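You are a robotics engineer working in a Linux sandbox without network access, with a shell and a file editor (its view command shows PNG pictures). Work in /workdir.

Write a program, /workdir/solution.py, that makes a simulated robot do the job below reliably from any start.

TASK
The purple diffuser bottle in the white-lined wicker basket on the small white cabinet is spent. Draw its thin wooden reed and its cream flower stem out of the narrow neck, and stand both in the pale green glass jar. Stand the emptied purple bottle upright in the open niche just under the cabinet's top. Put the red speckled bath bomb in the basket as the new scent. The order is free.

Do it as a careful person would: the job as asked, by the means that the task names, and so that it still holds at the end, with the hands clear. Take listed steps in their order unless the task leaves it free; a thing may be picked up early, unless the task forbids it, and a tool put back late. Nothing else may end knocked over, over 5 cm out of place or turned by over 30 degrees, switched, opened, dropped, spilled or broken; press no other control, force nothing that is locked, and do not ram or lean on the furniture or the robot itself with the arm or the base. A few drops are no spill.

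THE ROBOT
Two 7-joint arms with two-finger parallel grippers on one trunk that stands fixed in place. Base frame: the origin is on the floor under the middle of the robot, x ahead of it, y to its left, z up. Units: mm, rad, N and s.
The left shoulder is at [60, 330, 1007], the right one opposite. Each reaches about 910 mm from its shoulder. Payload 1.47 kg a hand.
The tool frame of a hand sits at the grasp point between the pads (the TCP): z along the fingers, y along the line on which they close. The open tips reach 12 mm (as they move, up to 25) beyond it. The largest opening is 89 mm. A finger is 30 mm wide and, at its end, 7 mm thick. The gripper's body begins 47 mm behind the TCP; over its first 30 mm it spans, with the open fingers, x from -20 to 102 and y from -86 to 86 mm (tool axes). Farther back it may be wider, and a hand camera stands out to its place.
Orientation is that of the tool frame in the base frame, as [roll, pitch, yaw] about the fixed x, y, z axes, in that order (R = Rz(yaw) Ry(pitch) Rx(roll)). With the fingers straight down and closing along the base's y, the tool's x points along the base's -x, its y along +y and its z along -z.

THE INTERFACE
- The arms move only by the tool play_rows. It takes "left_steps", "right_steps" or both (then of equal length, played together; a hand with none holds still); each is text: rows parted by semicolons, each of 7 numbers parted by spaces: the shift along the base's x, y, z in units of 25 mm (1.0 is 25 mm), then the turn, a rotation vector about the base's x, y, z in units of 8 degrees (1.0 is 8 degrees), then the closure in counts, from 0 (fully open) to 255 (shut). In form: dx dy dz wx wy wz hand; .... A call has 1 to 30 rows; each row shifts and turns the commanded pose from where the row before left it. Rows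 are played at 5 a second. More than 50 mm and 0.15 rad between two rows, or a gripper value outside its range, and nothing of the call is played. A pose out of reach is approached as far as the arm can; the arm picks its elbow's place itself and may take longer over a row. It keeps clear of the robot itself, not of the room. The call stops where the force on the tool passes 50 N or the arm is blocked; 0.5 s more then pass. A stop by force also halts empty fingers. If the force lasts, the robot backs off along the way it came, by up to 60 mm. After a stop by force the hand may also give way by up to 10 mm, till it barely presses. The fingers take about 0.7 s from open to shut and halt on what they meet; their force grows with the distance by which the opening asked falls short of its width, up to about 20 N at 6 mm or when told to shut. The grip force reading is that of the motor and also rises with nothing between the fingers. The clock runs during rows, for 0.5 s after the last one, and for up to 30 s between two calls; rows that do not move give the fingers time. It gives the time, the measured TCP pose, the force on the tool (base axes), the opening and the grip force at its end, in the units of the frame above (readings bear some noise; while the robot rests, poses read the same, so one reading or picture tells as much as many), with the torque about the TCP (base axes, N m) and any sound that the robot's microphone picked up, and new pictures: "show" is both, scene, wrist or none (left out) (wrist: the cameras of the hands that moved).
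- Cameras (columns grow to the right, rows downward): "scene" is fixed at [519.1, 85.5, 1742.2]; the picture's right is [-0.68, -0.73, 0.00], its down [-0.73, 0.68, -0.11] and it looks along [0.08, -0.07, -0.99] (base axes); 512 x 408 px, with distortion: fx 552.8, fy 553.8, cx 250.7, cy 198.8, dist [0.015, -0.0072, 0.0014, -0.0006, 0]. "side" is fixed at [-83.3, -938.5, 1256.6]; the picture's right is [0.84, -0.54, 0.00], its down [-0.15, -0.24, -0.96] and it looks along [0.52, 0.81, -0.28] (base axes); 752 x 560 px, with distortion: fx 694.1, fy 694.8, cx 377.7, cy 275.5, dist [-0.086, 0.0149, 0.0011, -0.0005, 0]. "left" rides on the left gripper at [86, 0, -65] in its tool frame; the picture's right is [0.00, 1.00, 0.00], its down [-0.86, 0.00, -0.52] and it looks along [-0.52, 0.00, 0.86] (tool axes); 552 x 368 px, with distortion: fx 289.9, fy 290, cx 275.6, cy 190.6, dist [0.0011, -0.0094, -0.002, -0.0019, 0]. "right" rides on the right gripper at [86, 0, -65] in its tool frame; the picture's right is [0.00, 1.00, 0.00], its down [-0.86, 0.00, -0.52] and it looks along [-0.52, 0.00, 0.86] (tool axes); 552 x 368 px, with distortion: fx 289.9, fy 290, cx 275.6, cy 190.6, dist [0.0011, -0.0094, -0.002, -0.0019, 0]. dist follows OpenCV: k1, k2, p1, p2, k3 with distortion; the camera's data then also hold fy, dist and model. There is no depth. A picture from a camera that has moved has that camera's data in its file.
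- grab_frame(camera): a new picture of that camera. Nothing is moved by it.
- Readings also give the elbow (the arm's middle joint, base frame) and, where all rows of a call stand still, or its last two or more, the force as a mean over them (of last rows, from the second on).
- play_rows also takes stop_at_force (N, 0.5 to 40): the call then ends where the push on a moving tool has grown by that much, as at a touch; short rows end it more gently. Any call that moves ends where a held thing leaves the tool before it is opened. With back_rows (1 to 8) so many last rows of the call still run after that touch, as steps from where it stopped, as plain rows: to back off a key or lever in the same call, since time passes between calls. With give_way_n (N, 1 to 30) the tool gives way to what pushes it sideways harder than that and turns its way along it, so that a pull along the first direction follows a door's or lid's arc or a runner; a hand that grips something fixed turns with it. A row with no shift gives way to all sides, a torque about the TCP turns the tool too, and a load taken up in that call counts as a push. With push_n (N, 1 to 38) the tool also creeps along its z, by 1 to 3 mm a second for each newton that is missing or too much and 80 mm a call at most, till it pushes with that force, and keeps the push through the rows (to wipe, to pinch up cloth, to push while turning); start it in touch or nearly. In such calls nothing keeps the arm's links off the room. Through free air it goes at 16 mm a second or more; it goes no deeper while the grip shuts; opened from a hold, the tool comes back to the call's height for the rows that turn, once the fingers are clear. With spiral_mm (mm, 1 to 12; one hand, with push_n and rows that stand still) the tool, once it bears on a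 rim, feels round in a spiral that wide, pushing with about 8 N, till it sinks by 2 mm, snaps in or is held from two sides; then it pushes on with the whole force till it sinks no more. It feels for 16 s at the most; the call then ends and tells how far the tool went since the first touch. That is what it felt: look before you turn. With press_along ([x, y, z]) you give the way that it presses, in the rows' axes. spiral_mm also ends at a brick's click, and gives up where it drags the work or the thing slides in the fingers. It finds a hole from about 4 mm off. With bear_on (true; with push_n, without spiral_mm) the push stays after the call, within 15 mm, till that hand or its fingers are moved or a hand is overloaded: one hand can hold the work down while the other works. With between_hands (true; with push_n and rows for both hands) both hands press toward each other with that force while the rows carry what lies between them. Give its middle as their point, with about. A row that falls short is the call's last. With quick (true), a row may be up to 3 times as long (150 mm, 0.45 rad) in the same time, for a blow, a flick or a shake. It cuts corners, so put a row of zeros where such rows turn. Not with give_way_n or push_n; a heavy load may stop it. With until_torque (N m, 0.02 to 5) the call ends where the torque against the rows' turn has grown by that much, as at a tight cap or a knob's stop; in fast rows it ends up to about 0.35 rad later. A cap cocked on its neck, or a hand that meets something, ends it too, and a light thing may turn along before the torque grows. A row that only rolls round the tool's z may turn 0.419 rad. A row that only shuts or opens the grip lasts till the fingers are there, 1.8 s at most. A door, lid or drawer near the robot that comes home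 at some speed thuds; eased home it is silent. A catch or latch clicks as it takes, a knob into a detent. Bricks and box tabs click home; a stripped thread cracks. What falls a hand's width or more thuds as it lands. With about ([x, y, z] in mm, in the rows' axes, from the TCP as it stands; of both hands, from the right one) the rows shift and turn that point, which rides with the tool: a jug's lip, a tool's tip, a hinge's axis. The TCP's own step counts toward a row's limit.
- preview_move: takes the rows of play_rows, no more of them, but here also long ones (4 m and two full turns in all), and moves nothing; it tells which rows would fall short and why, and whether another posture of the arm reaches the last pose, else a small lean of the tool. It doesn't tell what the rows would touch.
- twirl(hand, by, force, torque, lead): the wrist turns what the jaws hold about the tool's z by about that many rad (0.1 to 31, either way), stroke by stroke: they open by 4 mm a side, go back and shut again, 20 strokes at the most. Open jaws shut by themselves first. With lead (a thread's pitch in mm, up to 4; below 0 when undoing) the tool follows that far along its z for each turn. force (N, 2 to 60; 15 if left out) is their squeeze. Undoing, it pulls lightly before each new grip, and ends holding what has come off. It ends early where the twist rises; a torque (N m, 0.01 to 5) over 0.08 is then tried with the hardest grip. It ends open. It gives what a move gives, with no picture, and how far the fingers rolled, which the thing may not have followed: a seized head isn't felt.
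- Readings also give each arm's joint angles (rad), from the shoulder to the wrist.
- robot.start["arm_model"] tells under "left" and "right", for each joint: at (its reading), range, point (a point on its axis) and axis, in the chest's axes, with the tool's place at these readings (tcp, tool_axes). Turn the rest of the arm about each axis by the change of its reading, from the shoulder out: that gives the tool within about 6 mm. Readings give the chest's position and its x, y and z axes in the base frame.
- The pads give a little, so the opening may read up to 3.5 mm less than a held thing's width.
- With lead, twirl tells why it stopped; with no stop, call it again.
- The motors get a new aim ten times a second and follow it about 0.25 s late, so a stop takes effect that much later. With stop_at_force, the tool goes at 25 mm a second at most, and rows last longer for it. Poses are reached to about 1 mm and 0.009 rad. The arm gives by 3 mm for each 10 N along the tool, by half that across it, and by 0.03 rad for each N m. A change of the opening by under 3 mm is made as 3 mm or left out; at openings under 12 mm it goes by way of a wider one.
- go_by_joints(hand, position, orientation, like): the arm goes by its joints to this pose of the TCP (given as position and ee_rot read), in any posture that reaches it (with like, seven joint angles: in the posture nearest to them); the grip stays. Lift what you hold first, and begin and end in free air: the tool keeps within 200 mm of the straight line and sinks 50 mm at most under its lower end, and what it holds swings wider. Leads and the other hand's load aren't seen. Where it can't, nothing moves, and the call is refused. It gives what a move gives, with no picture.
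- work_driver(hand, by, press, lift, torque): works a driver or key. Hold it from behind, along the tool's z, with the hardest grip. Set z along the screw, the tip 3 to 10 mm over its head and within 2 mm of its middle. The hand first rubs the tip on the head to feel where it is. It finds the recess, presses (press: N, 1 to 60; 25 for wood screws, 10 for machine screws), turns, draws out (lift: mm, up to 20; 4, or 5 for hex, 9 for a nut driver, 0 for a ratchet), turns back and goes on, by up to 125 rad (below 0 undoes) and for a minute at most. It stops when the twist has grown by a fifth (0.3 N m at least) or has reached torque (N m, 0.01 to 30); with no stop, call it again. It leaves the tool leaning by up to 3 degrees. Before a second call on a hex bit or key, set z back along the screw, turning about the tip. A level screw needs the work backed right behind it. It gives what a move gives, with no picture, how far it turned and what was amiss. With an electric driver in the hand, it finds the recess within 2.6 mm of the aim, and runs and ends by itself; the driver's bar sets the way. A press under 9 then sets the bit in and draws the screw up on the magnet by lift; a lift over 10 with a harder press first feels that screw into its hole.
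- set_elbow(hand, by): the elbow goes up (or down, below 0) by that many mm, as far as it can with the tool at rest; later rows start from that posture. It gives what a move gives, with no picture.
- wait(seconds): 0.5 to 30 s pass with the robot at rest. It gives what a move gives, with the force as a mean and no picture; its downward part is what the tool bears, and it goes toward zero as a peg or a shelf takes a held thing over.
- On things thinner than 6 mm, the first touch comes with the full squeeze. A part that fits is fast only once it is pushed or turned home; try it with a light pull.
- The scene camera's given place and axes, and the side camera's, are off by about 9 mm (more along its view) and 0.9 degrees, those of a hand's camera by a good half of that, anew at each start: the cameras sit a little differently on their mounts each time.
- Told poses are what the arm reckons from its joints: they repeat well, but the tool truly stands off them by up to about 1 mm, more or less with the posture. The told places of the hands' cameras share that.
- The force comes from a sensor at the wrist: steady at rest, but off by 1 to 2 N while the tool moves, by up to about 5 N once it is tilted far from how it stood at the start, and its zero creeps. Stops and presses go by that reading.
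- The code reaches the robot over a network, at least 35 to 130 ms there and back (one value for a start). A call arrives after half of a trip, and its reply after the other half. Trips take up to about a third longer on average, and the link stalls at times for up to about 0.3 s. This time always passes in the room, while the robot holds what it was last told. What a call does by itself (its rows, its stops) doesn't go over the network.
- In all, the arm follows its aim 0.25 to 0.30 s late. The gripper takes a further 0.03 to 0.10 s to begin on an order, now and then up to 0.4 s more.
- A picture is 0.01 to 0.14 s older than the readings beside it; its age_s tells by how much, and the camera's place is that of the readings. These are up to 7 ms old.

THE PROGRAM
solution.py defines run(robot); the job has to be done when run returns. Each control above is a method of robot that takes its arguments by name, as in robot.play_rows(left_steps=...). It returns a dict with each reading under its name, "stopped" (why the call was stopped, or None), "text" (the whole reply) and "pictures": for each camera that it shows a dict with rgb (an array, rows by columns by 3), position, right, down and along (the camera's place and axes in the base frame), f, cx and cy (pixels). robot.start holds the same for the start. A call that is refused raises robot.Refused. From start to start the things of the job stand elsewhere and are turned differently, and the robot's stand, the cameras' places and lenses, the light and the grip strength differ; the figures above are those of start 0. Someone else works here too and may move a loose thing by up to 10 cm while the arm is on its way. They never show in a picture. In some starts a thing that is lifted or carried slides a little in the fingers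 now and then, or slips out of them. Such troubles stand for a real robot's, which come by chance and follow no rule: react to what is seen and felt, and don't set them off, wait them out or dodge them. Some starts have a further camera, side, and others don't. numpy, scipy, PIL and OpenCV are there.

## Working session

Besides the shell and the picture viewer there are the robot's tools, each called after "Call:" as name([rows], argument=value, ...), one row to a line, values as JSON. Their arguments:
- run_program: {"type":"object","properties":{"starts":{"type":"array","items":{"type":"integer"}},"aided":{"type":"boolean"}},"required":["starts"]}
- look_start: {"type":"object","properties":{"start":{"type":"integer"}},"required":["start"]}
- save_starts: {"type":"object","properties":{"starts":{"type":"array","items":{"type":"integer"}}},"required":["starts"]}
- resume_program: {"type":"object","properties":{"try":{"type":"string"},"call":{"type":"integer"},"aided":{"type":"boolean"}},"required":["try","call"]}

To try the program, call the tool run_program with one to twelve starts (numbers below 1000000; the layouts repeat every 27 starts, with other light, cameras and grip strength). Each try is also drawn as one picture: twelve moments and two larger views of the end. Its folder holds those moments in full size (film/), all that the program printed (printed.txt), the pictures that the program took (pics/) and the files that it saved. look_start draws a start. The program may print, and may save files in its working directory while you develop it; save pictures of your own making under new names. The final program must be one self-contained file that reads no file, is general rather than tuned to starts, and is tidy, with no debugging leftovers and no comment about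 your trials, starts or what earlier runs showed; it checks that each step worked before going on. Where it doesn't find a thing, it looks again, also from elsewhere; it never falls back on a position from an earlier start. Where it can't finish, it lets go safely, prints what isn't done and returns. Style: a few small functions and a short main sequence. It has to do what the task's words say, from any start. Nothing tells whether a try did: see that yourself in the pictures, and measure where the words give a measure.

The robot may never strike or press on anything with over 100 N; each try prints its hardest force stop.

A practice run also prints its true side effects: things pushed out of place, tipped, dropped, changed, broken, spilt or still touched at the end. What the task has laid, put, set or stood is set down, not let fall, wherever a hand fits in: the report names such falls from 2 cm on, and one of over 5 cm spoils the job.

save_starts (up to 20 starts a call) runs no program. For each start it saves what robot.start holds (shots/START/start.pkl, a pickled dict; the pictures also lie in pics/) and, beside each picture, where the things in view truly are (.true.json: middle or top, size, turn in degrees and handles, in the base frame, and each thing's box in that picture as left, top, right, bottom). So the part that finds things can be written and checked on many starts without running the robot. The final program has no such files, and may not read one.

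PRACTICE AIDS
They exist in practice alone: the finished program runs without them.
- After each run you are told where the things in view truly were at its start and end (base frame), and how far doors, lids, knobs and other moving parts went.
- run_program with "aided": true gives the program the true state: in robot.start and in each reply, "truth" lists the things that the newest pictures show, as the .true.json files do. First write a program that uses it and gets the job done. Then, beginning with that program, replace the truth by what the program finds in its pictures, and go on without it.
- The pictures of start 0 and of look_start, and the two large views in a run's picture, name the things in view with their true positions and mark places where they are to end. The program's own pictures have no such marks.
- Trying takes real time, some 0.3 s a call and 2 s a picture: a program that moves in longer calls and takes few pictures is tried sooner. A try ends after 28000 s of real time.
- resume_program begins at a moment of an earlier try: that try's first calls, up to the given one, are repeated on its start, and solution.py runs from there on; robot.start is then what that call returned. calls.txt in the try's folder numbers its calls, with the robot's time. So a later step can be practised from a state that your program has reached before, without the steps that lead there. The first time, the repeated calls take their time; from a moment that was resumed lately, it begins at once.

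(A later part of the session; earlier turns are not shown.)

View /workdir/v/m.jpg

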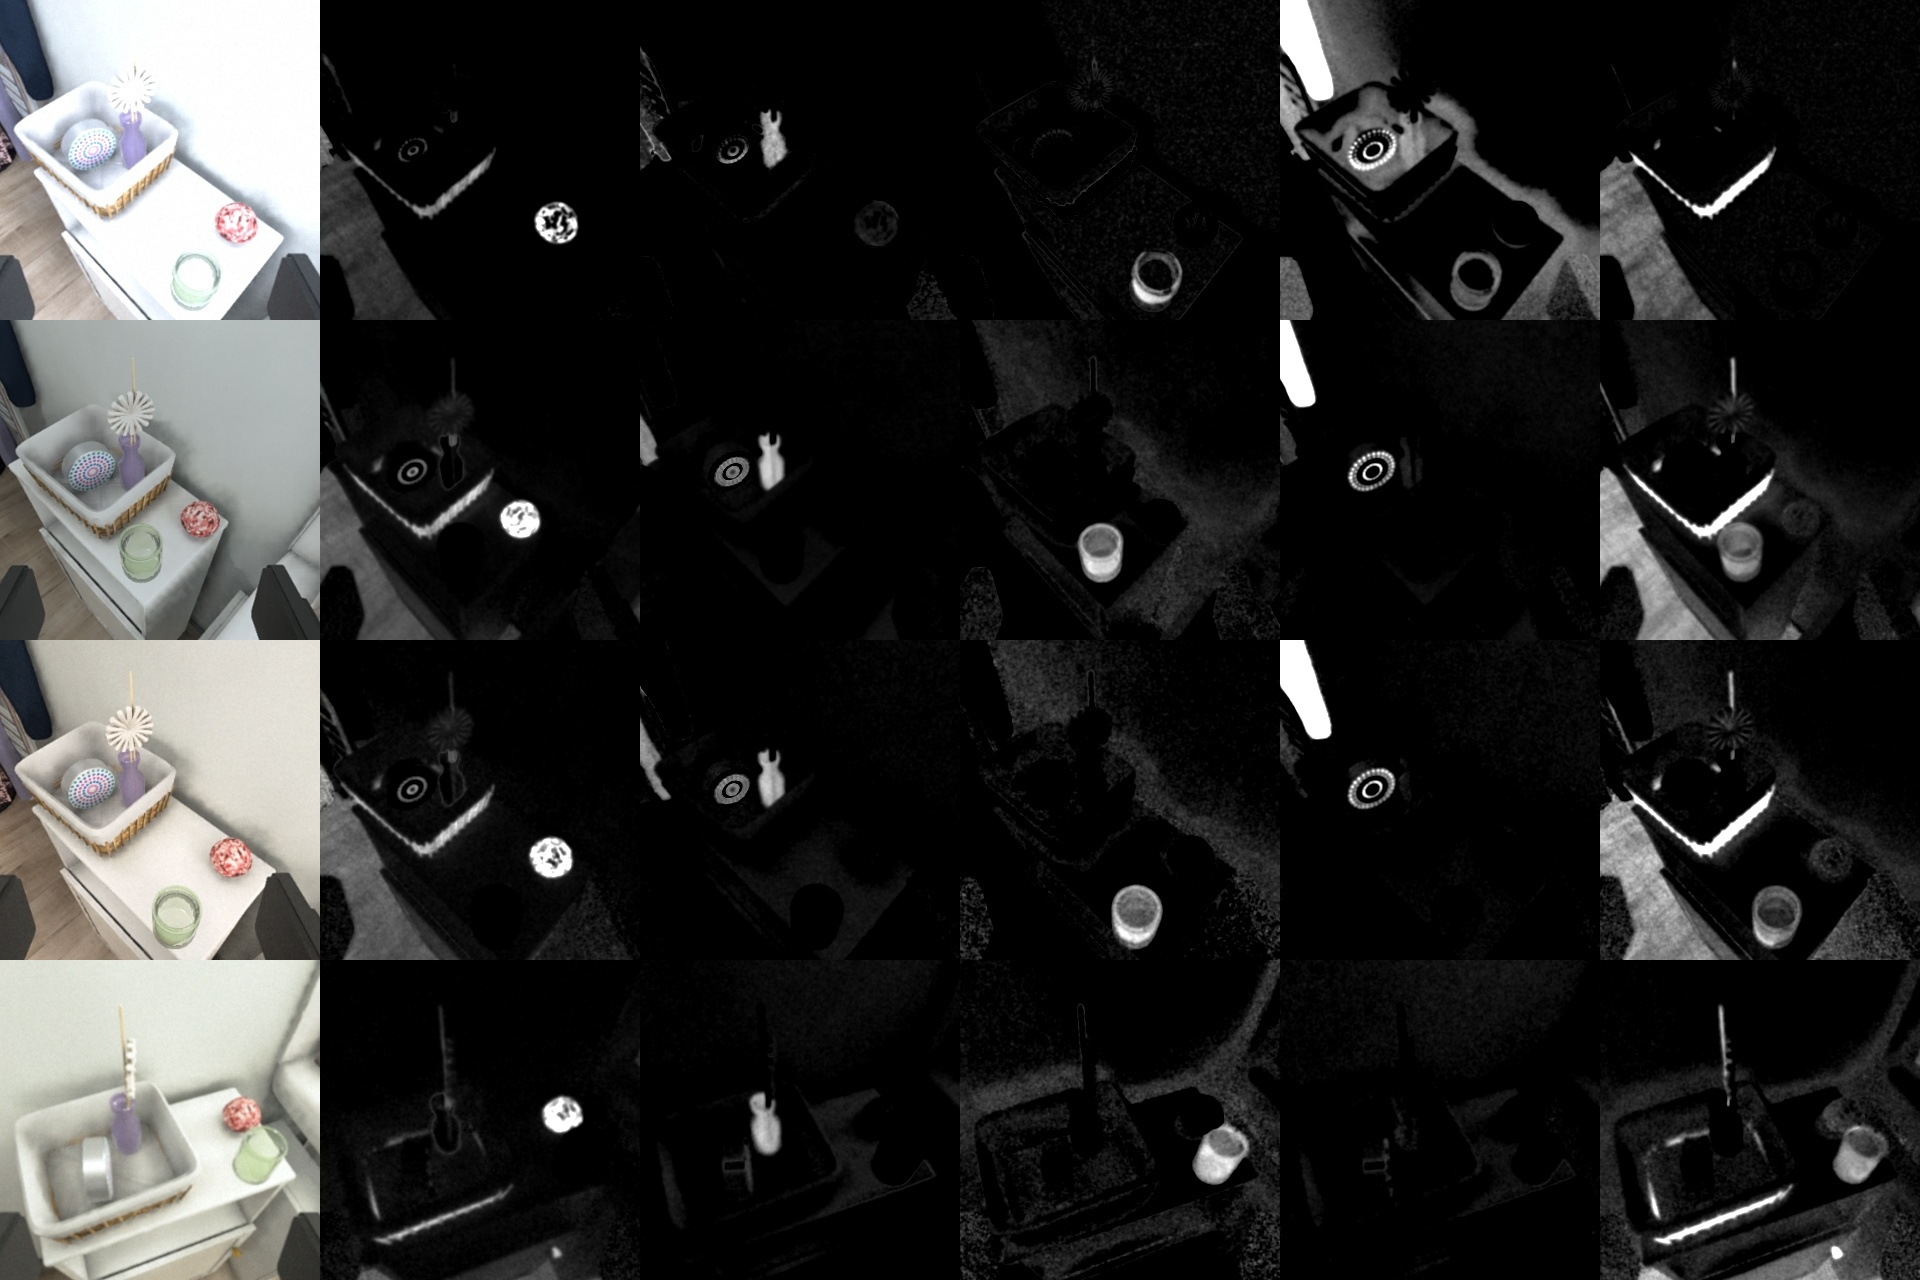

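```bash
cd /workdir; ls -la . dev
```

```text
.:
total 68
drwxr-xr-x  8 agent agent  4096 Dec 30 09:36 .
drwxr-xr-x 22 root  root   4096 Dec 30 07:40 ..
drwxr-xr-x  2 agent agent  4096 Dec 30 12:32 dev
drwxr-xr-x  2 agent agent  4096 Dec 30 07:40 pics
drwxr-xr-x 14 agent agent  4096 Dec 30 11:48 runs
drwxr-xr-x 29 agent agent  4096 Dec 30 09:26 shots
-rw-r--r--  1 agent agent 33104 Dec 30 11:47 solution.py
drwxr-xr-x  3 agent agent  4096 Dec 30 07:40 start0
drwxr-xr-x  2 agent agent  4096 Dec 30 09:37 v

dev:
total 140
drwxr-xr-x 2 agent agent  4096 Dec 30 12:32 .
drwxr-xr-x 8 agent agent  4096 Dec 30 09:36 ..
-rw-r--r-- 1 agent agent  6861 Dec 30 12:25 a_geom.py
-rw-r--r-- 1 agent agent 10097 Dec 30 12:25 b_rig.py
-rw-r--r-- 1 agent agent  2534 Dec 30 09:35 base0.py
-rw-r--r-- 1 agent agent  5190 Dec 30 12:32 c_see.py
-rw-r--r-- 1 agent agent 13268 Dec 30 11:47 d_aided.py
-rw-r--r-- 1 agent agent   524 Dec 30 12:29 data.py
-rw-r--r-- 1 agent agent  1262 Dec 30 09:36 e1.py
-rw-r--r-- 1 agent agent  1261 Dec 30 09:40 e2.py
-rw-r--r-- 1 agent agent   857 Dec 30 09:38 geo.py
-rw-r--r-- 1 agent agent   869 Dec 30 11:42 lay.py
-rw-r--r-- 1 agent agent  2904 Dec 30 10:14 model.py
-rw-r--r-- 1 agent agent   968 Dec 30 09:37 mont.py
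-rw-r--r-- 1 agent agent 10274 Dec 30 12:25 old_b_rig.py
-rw-r--r-- 1 agent agent   672 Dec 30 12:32 pe.py
-rw-r--r-- 1 agent agent   986 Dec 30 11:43 s1.py
-rw-r--r-- 1 agent agent   810 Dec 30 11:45 s2.py
-rw-r--r-- 1 agent agent  2830 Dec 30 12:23 s3.py
-rw-r--r-- 1 agent agent  2057 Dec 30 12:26 s4.py
-rw-r--r-- 1 agent agent  1369 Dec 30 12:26 s5.py
-rw-r--r-- 1 agent agent   511 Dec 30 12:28 s6.py
-rw-r--r-- 1 agent agent  1169 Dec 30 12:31 s7.py
-rw-r--r-- 1 agent agent  1222 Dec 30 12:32 s8.py
-rw-r--r-- 1 agent agent  2947 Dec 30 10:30 z_debug.py
```

```bash
cd /workdir/dev; cat a_geom.py; echo ------------; cat b_rig.py
```

```text
"""Moves the reed and the flower to the jar, the bottle to the niche and the bath bomb to the basket."""
import cv2
import numpy as np
from scipy.optimize import minimize
from scipy.spatial.transform import Rotation as Rot

UP = np.array([0., 0., 1.])
SHOULDER = {'left': np.array([60., 330., 1007.]), 'right': np.array([60., -330., 1007.])}
FULL_OPEN, REACH, LINK_R = 88.8, 641., 58.
NOTHING = np.zeros((0, 3))
REST = {'up': [-1., .8, 1.5, 2.4, 1.2, -.6, -1.6], 'down': [-1., .8, 1.5, 2.4, -1.9, .6, 1.5]}

# Sizes of the furniture and of the things, in mm.
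TOP_Z, NICHE_Z, CEILING_Z, BASKET_FLOOR_Z, RIM_Z = 782., 560., 766., 787., 870.
JAR_FLOOR_Z, JAR_RIM_Z = 786., 857.
BOMB_R, HEAD_R = 29., 34.
STEM_LENGTH = {'reed': 231., 'flower': 158.}


class Trouble(Exception):
    """A step did not work."""


# ---------------------------------------------------------------- geometry

def unit(v):
    return v / np.linalg.norm(v, axis=-1, keepdims=True)


def turn(axis, degrees):
    return Rot.from_rotvec(np.radians(degrees)[..., None] * axis).as_matrix()


def aim(yaw, pitch, roll=0.):
    """Tool axes for fingers that head along yaw and dip by pitch; at roll 0 the camera is on top."""
    angles = np.stack(np.broadcast_arrays(yaw, pitch, roll), -1)
    return Rot.from_euler('ZYX', angles, degrees=True).as_matrix() @ [[0, 0, 1], [0, -1, 0], [1, 0, 0]]


def slant(azimuth, lean):
    """Unit vector that leans from the vertical toward an azimuth."""
    a, b = np.broadcast_arrays(np.radians(azimuth), np.radians(lean))
    return np.stack([np.cos(a) * np.sin(b), np.sin(a) * np.sin(b), np.cos(b)], -1)


def heading(hand, point):
    d = point - SHOULDER[hand]
    return np.degrees(np.arctan2(d[1], d[0]))


def level(point, z):
    return np.array([point[0], point[1], z])


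def search(score, low, high, first=600, rounds=6):
    """Maximises a batch score over a box by random search that narrows round the best points."""
    rng = np.random.default_rng(0)
    low, high = np.array(low, float), np.array(high, float)
    x = rng.uniform(low, high, (first, len(low)))
    s = score(x)
    for i in range(rounds):
        best = np.argsort(-s)[:16]
        near = np.repeat(x[best], 8, 0) + rng.normal(size=(128, len(low))) * (high - low) * .1 * .6 ** i
        near = np.clip(near, low, high)
        x, s = np.vstack([x[best], near]), np.r_[s[best], score(near)]
    return x[s.argmax()], s.max()


# ---------------------------------------------------------------- clearance

def outside(q):
    return np.linalg.norm(np.maximum(q, 0), axis=-1) + np.minimum(q.max(-1), 0)


def box(frame, low, high, rounding=0.):
    """Signed distance to a box given in a frame (x, y, yaw)."""
    axes, low, high = turn(UP, frame[2]), np.array(low), np.array(high)
    middle = level(frame, 0) + axes @ (low + high) / 2
    return lambda p: outside(abs((p - middle) @ axes) - (high - low) / 2 + rounding) - rounding


def rod(a, b, radius):
    def distance(p):
        d = p - (a + b) / 2
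        s = d @ unit(b - a)
        across = np.sqrt(np.maximum((d * d).sum(-1) - s * s, 0))
        return outside(np.stack([abs(s) - np.linalg.norm(b - a) / 2, across - radius], -1))
    return distance


def ball(middle, radius):
    return lambda p: np.linalg.norm(p - middle, axis=-1) - radius


def hollow(outer, inner):
    return lambda p: np.maximum(outer(p), -inner(p))


TRUNK = [box([0, 0, 0], [-110, -450, 690], [110, 450, 745]), rod(0 * UP, 745 * UP, 80.)]


def stem_shapes(name, foot, along):
    end = foot + STEM_LENGTH[name] * along
    return [rod(foot, end, 2.)] + ([ball(end, HEAD_R)] if name == 'flower' else [])


def obstacles(world, *skip):
    """Signed distance functions of everything known, apart from the things named."""
    cabinet, basket = world['cabinet'], world['basket']
    shapes = {
        'wall': [box(cabinet, [105, -2000, 0], [500, 2000, 2500])],
        'clothes': [box(cabinet, [-230, 470, 500], [200, 1000, 1350])],
        'cabinet': [hollow(box(cabinet, [-105, -188, 0], [105, 188, TOP_Z]),
                           box(cabinet, [-200, -175, NICHE_Z], [98, 175, CEILING_Z])),
                    box(cabinet, [-120, -185, 0], [-100, 185, NICHE_Z])],
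        'basin': [box(cabinet, [-340, -900, 620], [200, -290, 810], 60), box(cabinet, [-60, -800, 800], [105, -340, 1030])],
        'basket': [hollow(box(basket, [-86, -101, TOP_Z], [86, 101, RIM_Z]), box(basket, [-77, -92, BASKET_FLOOR_Z], [77, 92, 1000]))],
        'tin': [rod(world['tin'][0] - 14 * world['tin'][1], world['tin'][0] + 14 * world['tin'][1], 43.)],
        'jar': [rod(world['jar'], level(world['jar'], JAR_RIM_Z), 30.)],
        'bomb': [ball(world['bomb'], BOMB_R + 1)],
        'bottle': [rod(world['bottle'], world['bottle'] + 108 * UP, 22.)],
        **{name: stem_shapes(name, *world[name]) for name in STEM_LENGTH}}
    return [f for name, parts in shapes.items() if name not in skip for f in parts]


def skin(low, high, step):
    """Points on the faces of a box."""
    grid = np.meshgrid(*[np.linspace(a, b, int(np.ceil((b - a) / step)) + 1) for a, b in zip(low, high)])
    points = np.stack(grid, -1).reshape(-1, 3)
    return points[((points == low) | (points == high)).any(1)]


def hand_cloud(width):
    """Points on the gripper's outside, in tool axes, at an opening."""
    tip, knuckle_y, knuckle_z = (np.interp(width, [0, 36, 60, 89], v)
                                 for v in ([25, 25, 22, 13], [52, 69, 77, 87], [-42, -50, -57, -72]))
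    y = width / 2
    links = [np.linspace([14 * s, y + 16, tip - 42], [7 * s, knuckle_y, knuckle_z], 6) for s in (-1, 1)]
    finger = np.vstack([skin([-15, y + 1, tip - 13], [15, y + 7, tip], 10), skin([-15, y + 1, tip - 44], [15, y + 14, tip - 13], 16), *links])
    body = skin([-26, -50, -165], [26, 50, -47], 15)
    body[:, 0] *= np.interp(body[:, 2], [-150, -47], [1.45, 1])
    camera = np.vstack([skin([72, -15, -100], [108, 15, -65], 18), np.linspace([78, 0, -93], [36, 0, -126], 5)])
    return np.vstack([finger, finger * [1, -1, 1], body, camera,
                      skin([-62, -22, -127], [-35, 22, -85], 16), skin([-36, -36, -300], [36, 36, -190], 36)])


def globe(middle, radius):
    """Points on a ball."""
    return middle + radius * unit(skin([-1, -1, -1], [1, 1, 1], .7))


def gap(points, shapes):
    return np.min([distance(points).min(-1) for distance in shapes], 0)


def clearance(cloud, p, axes, shapes):
    """Least distance to the shapes from a cloud that rides with the tool, for each of many tool poses."""
    return gap(cloud @ np.swapaxes(axes, -1, -2) + p[..., None, :], shapes)


def stretch(hand, p, axes):
    """How far the wrist has to be from the shoulder for each tool pose."""
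    w = p - 247 * axes[..., 2] - SHOULDER[hand]
    s = (w * axes[..., 2]).sum(-1)
    return np.hypot(s, np.sqrt(np.maximum((w * w).sum(-1) - s * s, 0)) - 76)
------------


# ---------------------------------------------------------------- arms and hands

def trace(poses, step, angle):
    """The straight lines through some poses, cut into pieces of at most step mm and angle rad."""
    path = [poses[0]]
    for a, b in zip(poses, poses[1:]):
        twist = Rot.from_matrix(b[1] @ a[1].T).as_rotvec()
        n = max(1, int(np.ceil(max(np.linalg.norm(b[0] - a[0]) / step, np.linalg.norm(twist) / angle))))
        path += [(a[0] + t * (b[0] - a[0]), Rot.from_rotvec(t * twist).as_matrix() @ a[1]) for t in np.arange(1, n + 1) / n]
    return path


def shifted(pose, by):
    return pose[0] + by, pose[1]


def backed(pose, by):
    return pose[0] - by * pose[1][:, 2], pose[1]


class Arm:
    """Kinematics of one arm, for many postures at once."""

    def __init__(self, start, name):
        self.model = {key: np.array(value) for key, value in start['arm_model'][name].items()}
        self.chest = np.array(start['chest position'])
        self.low, self.high = self.model['range'].T

    def chain(self, q):
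        """The TCP, the tool's axes, the Jacobian, and points along the middle of the links."""
        m, axes, origin, points, lines = self.model, np.tile(np.eye(3), (len(q), 1, 1)), self.chest, [], []
        for point, line, angle in zip(m['point'], unit(m['axis']), (q - m['at']).T):
            points.append(axes @ point + origin)
            lines.append(axes @ line)
            axes = axes @ turn(line, np.degrees(angle))
            origin = points[-1] - axes @ point
        p = axes @ m['tcp'] + origin
        jacobian = np.stack([np.c_[np.cross(line, p - point) / 300, line] for point, line in zip(points, lines)], 2)
        bend = points[4] + lines[4] * ((points[3] - points[4]) * lines[4]).sum(1, keepdims=True)
        corners = [*points[1:4], bend, points[5]]
        links = [np.linspace(a, b, n, axis=1)[:, 1:] for a, b, n in zip(corners, corners[1:], (4, 2, 2, 6))]
        return p, axes @ m['tool_axes'].T, jacobian, np.concatenate(links, 1)

    def step(self, q, pose):
        """One step toward a pose with the least joint motion, as the robot takes it, and the distance that was left."""
        p, axes, jacobian, _ = self.chain(q)
        error = np.c_[(pose[0] - p) / 300, Rot.from_matrix(pose[1] @ axes.swapaxes(1, 2)).as_rotvec()]
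        move = jacobian.swapaxes(1, 2) @ np.linalg.solve(jacobian @ jacobian.swapaxes(1, 2) + 2e-4 * np.eye(6), error[..., None])
        return np.clip(q + np.clip(move[..., 0], -.4, .4), self.low, self.high), 300 * np.linalg.norm(error, axis=1)

    def comfort(self, q, shapes):
        """How far postures are from joint limits and obstacles, and how far from singular: 0 at them, 1 well away."""
        _, _, jacobian, links = self.chain(q)
        free = np.minimum(np.minimum(q - self.low, self.high - q).min(1) / .3, (gap(links, shapes) - LINK_R) / 50)
        return free, np.minimum(np.linalg.svd(jacobian, compute_uv=False)[:, -1] / .15, q[:, 1] / .3)

    def follow(self, q, path, shapes):
        """For each posture, the least comfort met up to each pose of a path."""
        worst = [np.ones(len(q))]
        for pose in path:
            q, left = self.step(self.step(q, pose)[0], pose)
            worst.append(np.min([worst[-1], *self.comfort(q, shapes), 2 - left / 4], 0))
        return np.maximum(worst[1:], 0).T

    def elbow_arc(self, q, pose, shapes):
        """The postures that the arm can take while the tool stays put, in order, and the index of the present one."""
        sides = []
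        for way in (-1, 1):
            arc, along = [q], way * np.linalg.svd(self.chain(q[None])[2][0])[2][-1]
            least = min(.4, self.comfort(q[None], shapes)[0][0] - .02)
            while len(arc) < 40:
                spare = np.linalg.svd(self.chain(arc[-1][None])[2][0])[2][-1]
                along = spare * np.sign(spare @ along)
                onward = self.step(arc[-1][None] + .15 * along, pose)[0]
                if self.comfort(onward, shapes)[0][0] < least:
                    break
                arc.append(onward[0])
            sides.append(arc)
        return np.array(sides[0][:0:-1] + sides[1]), len(sides[0]) - 1


class Hand:
    """One arm with its gripper and camera. A pose is a pair of the TCP and the tool's axes."""

    def __init__(self, robot, name):
        self.robot, self.name, self.reading = robot, name, robot.start
        self.arm, self.other = Arm(robot.start, name), None
        self.asked, self.load = FULL_OPEN, NOTHING

    def read(self, what):
        return np.array(self.reading[f'{self.name}_{what}'])

    @property
    def pose(self):
        return self.read('position'), Rot.from_euler('xyz', self.read('ee_rot')).as_matrix()

    @property
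    def width(self):
        return float(self.read('grip_width'))

    def shapes(self):
        """The gripper and the arm, as obstacles to the other arm."""
        p, axes = self.pose
        links = self.arm.chain(self.read('joint angles')[None])[3][0]
        return [rod(p - 20 * axes[:, 2], p - 290 * axes[:, 2], 60.), ball(p + axes @ [90, 0, -85], 30.),
                lambda x: np.linalg.norm(x[..., None, :] - links, axis=-1).min(-1) - LINK_R]

    def play(self, path, **options):
        """Plays a path as rows, and tells why it was stopped, if it was."""
        closure = round(255 * (1 - self.asked / FULL_OPEN))
        steps = [[*(b[0] - a[0]) / 25, *Rot.from_matrix(b[1] @ a[1].T).as_rotvec(degrees=True) / 8] for a, b in zip(path, path[1:])]
        rows = [' '.join(f'{value:.4f}' for value in step) + f' {closure}' for step in steps]
        for i in range(0, len(rows), 30):
            self.reading = self.robot.play_rows(**{self.name + '_steps': ';'.join(rows[i:i + 30])}, **options)
            DEBUG_move(self)
            if self.reading['stopped']:
                break
        return self.reading['stopped']

    def move(self, *poses, step=30., angle=.12):
        """Goes through the poses in straight lines, and has to arrive."""
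        stopped = self.play(trace([self.pose, *poses], step, angle))
        DEBUG_arrive(self, poses[-1])
        if stopped or len(trace([self.pose, poses[-1]], 6, .05)) > 2:
            raise Trouble(f'the {self.name} hand did not arrive: {stopped or "it fell short"}')

    def feel(self, pose, force):
        """Creeps to a pose and tells whether it touched something on the way."""
        stopped = self.play(trace([self.pose, pose], 3, .03), stop_at_force=force)
        DEBUG_arrive(self, pose)
        return bool(stopped)

    def grip(self, width):
        self.asked = width
        self.play([self.pose] * 2)
        return self.width

    def swing(self, posture, pose):
        self.reading = self.robot.go_by_joints(hand=self.name, position=pose[0].tolist(), like=[float(q) for q in posture],
                                               orientation=Rot.from_matrix(pose[1]).as_euler('xyz').tolist())
        DEBUG_move(self); DEBUG_arrive(self, pose, 'swing')
        if self.reading['stopped']:
            raise Trouble(f'the {self.name} arm was stopped: {self.reading["stopped"]}')

    def route(self, goal, shapes):
        """The shortest of some detours that keeps the hand and its load clear and in reach."""
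        start, cloud = self.pose, np.vstack([hand_cloud(max(self.width, self.asked)), self.load])
        wanted = min(25, *(clearance(cloud, *end, shapes) - 2 for end in (start, goal)))
        routes = [[start, goal]]
        for z in (950, 1000, 1050, 1100, 1150, 1200):
            routes.append([start, *[(level(p, max(p[2], z)), axes) for p, axes in (start, goal)], goal])
        for back in (0, 40, 80, 120):
            x = min(start[0][0], goal[0][0]) - back
            routes.append([start, *[(np.r_[x, p[1:]], axes) for p, axes in (start, goal)], goal])

        def cost(route):
            p, axes = map(np.array, zip(*trace(route, 15, .08)))
            lack = max(wanted - clearance(cloud, p, axes, shapes).min(), 0) + max(stretch(self.name, p, axes).max() - REACH, 0)
            return len(p) + 20 * lack
        best = min(routes, key=cost)
        DEBUG_route(self, routes, best, wanted, cost(best), len(trace(best, 15, .08)))
        return best

    def prepare(self, path, shapes):
        """Puts the elbow where the arm follows a path best, and tells over how many of its poses it does so."""
        shapes = shapes + self.other.shapes() + TRUNK
        pose, now = self.pose, self.read('joint angles')
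        comfort = self.arm.follow(now[None], path, shapes)[0]
        if comfort[-1] < .75:
            arc, at = self.arm.elbow_arc(now, pose, shapes)
            options = self.arm.follow(arc, path, shapes)
            best = np.argmax(options.mean(1) + options[:, -1] + (options > .25).mean(1) - .004 * abs(np.arange(len(arc)) - at))
            DEBUG_posture(self, comfort, options[best], at, best, len(arc))
            for i in np.linspace(at, best, int(np.ceil(abs(best - at) / 6)) + 1)[1:]:
                self.swing(arc[round(i)], pose)
            comfort = options[best]
        return (comfort > .25).sum()

    def travel(self, goal, shapes, then=(), step=30.):
        """Goes to a pose round the obstacles, and ends in a posture that suits the poses to follow."""
        path = trace(self.route(goal, shapes + self.other.shapes()[:2]), step, .12)
        onward = trace([goal, *then], 25, .1)[1:]
        while True:
            good = self.prepare(path + onward, shapes)
            count = len(path) - 1 if good >= len(path) else int(.6 * good)
            if count:
                self.move(*path[1:count + 1], step=45., angle=.145)
            if good == len(path) + len(onward):
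                return
            if not count:
                raise Trouble(f'the {self.name} arm has no posture for its way')
            path = path[count:]

    def rest(self, wrist):
        """Takes up the rest pose by the joints, with the wrist bent up or down."""
        side = np.sign(SHOULDER[self.name][1])
        self.swing(REST[wrist], (np.array([430., 240. * side, 1130.]), aim(-25. * side, 30.)))
```

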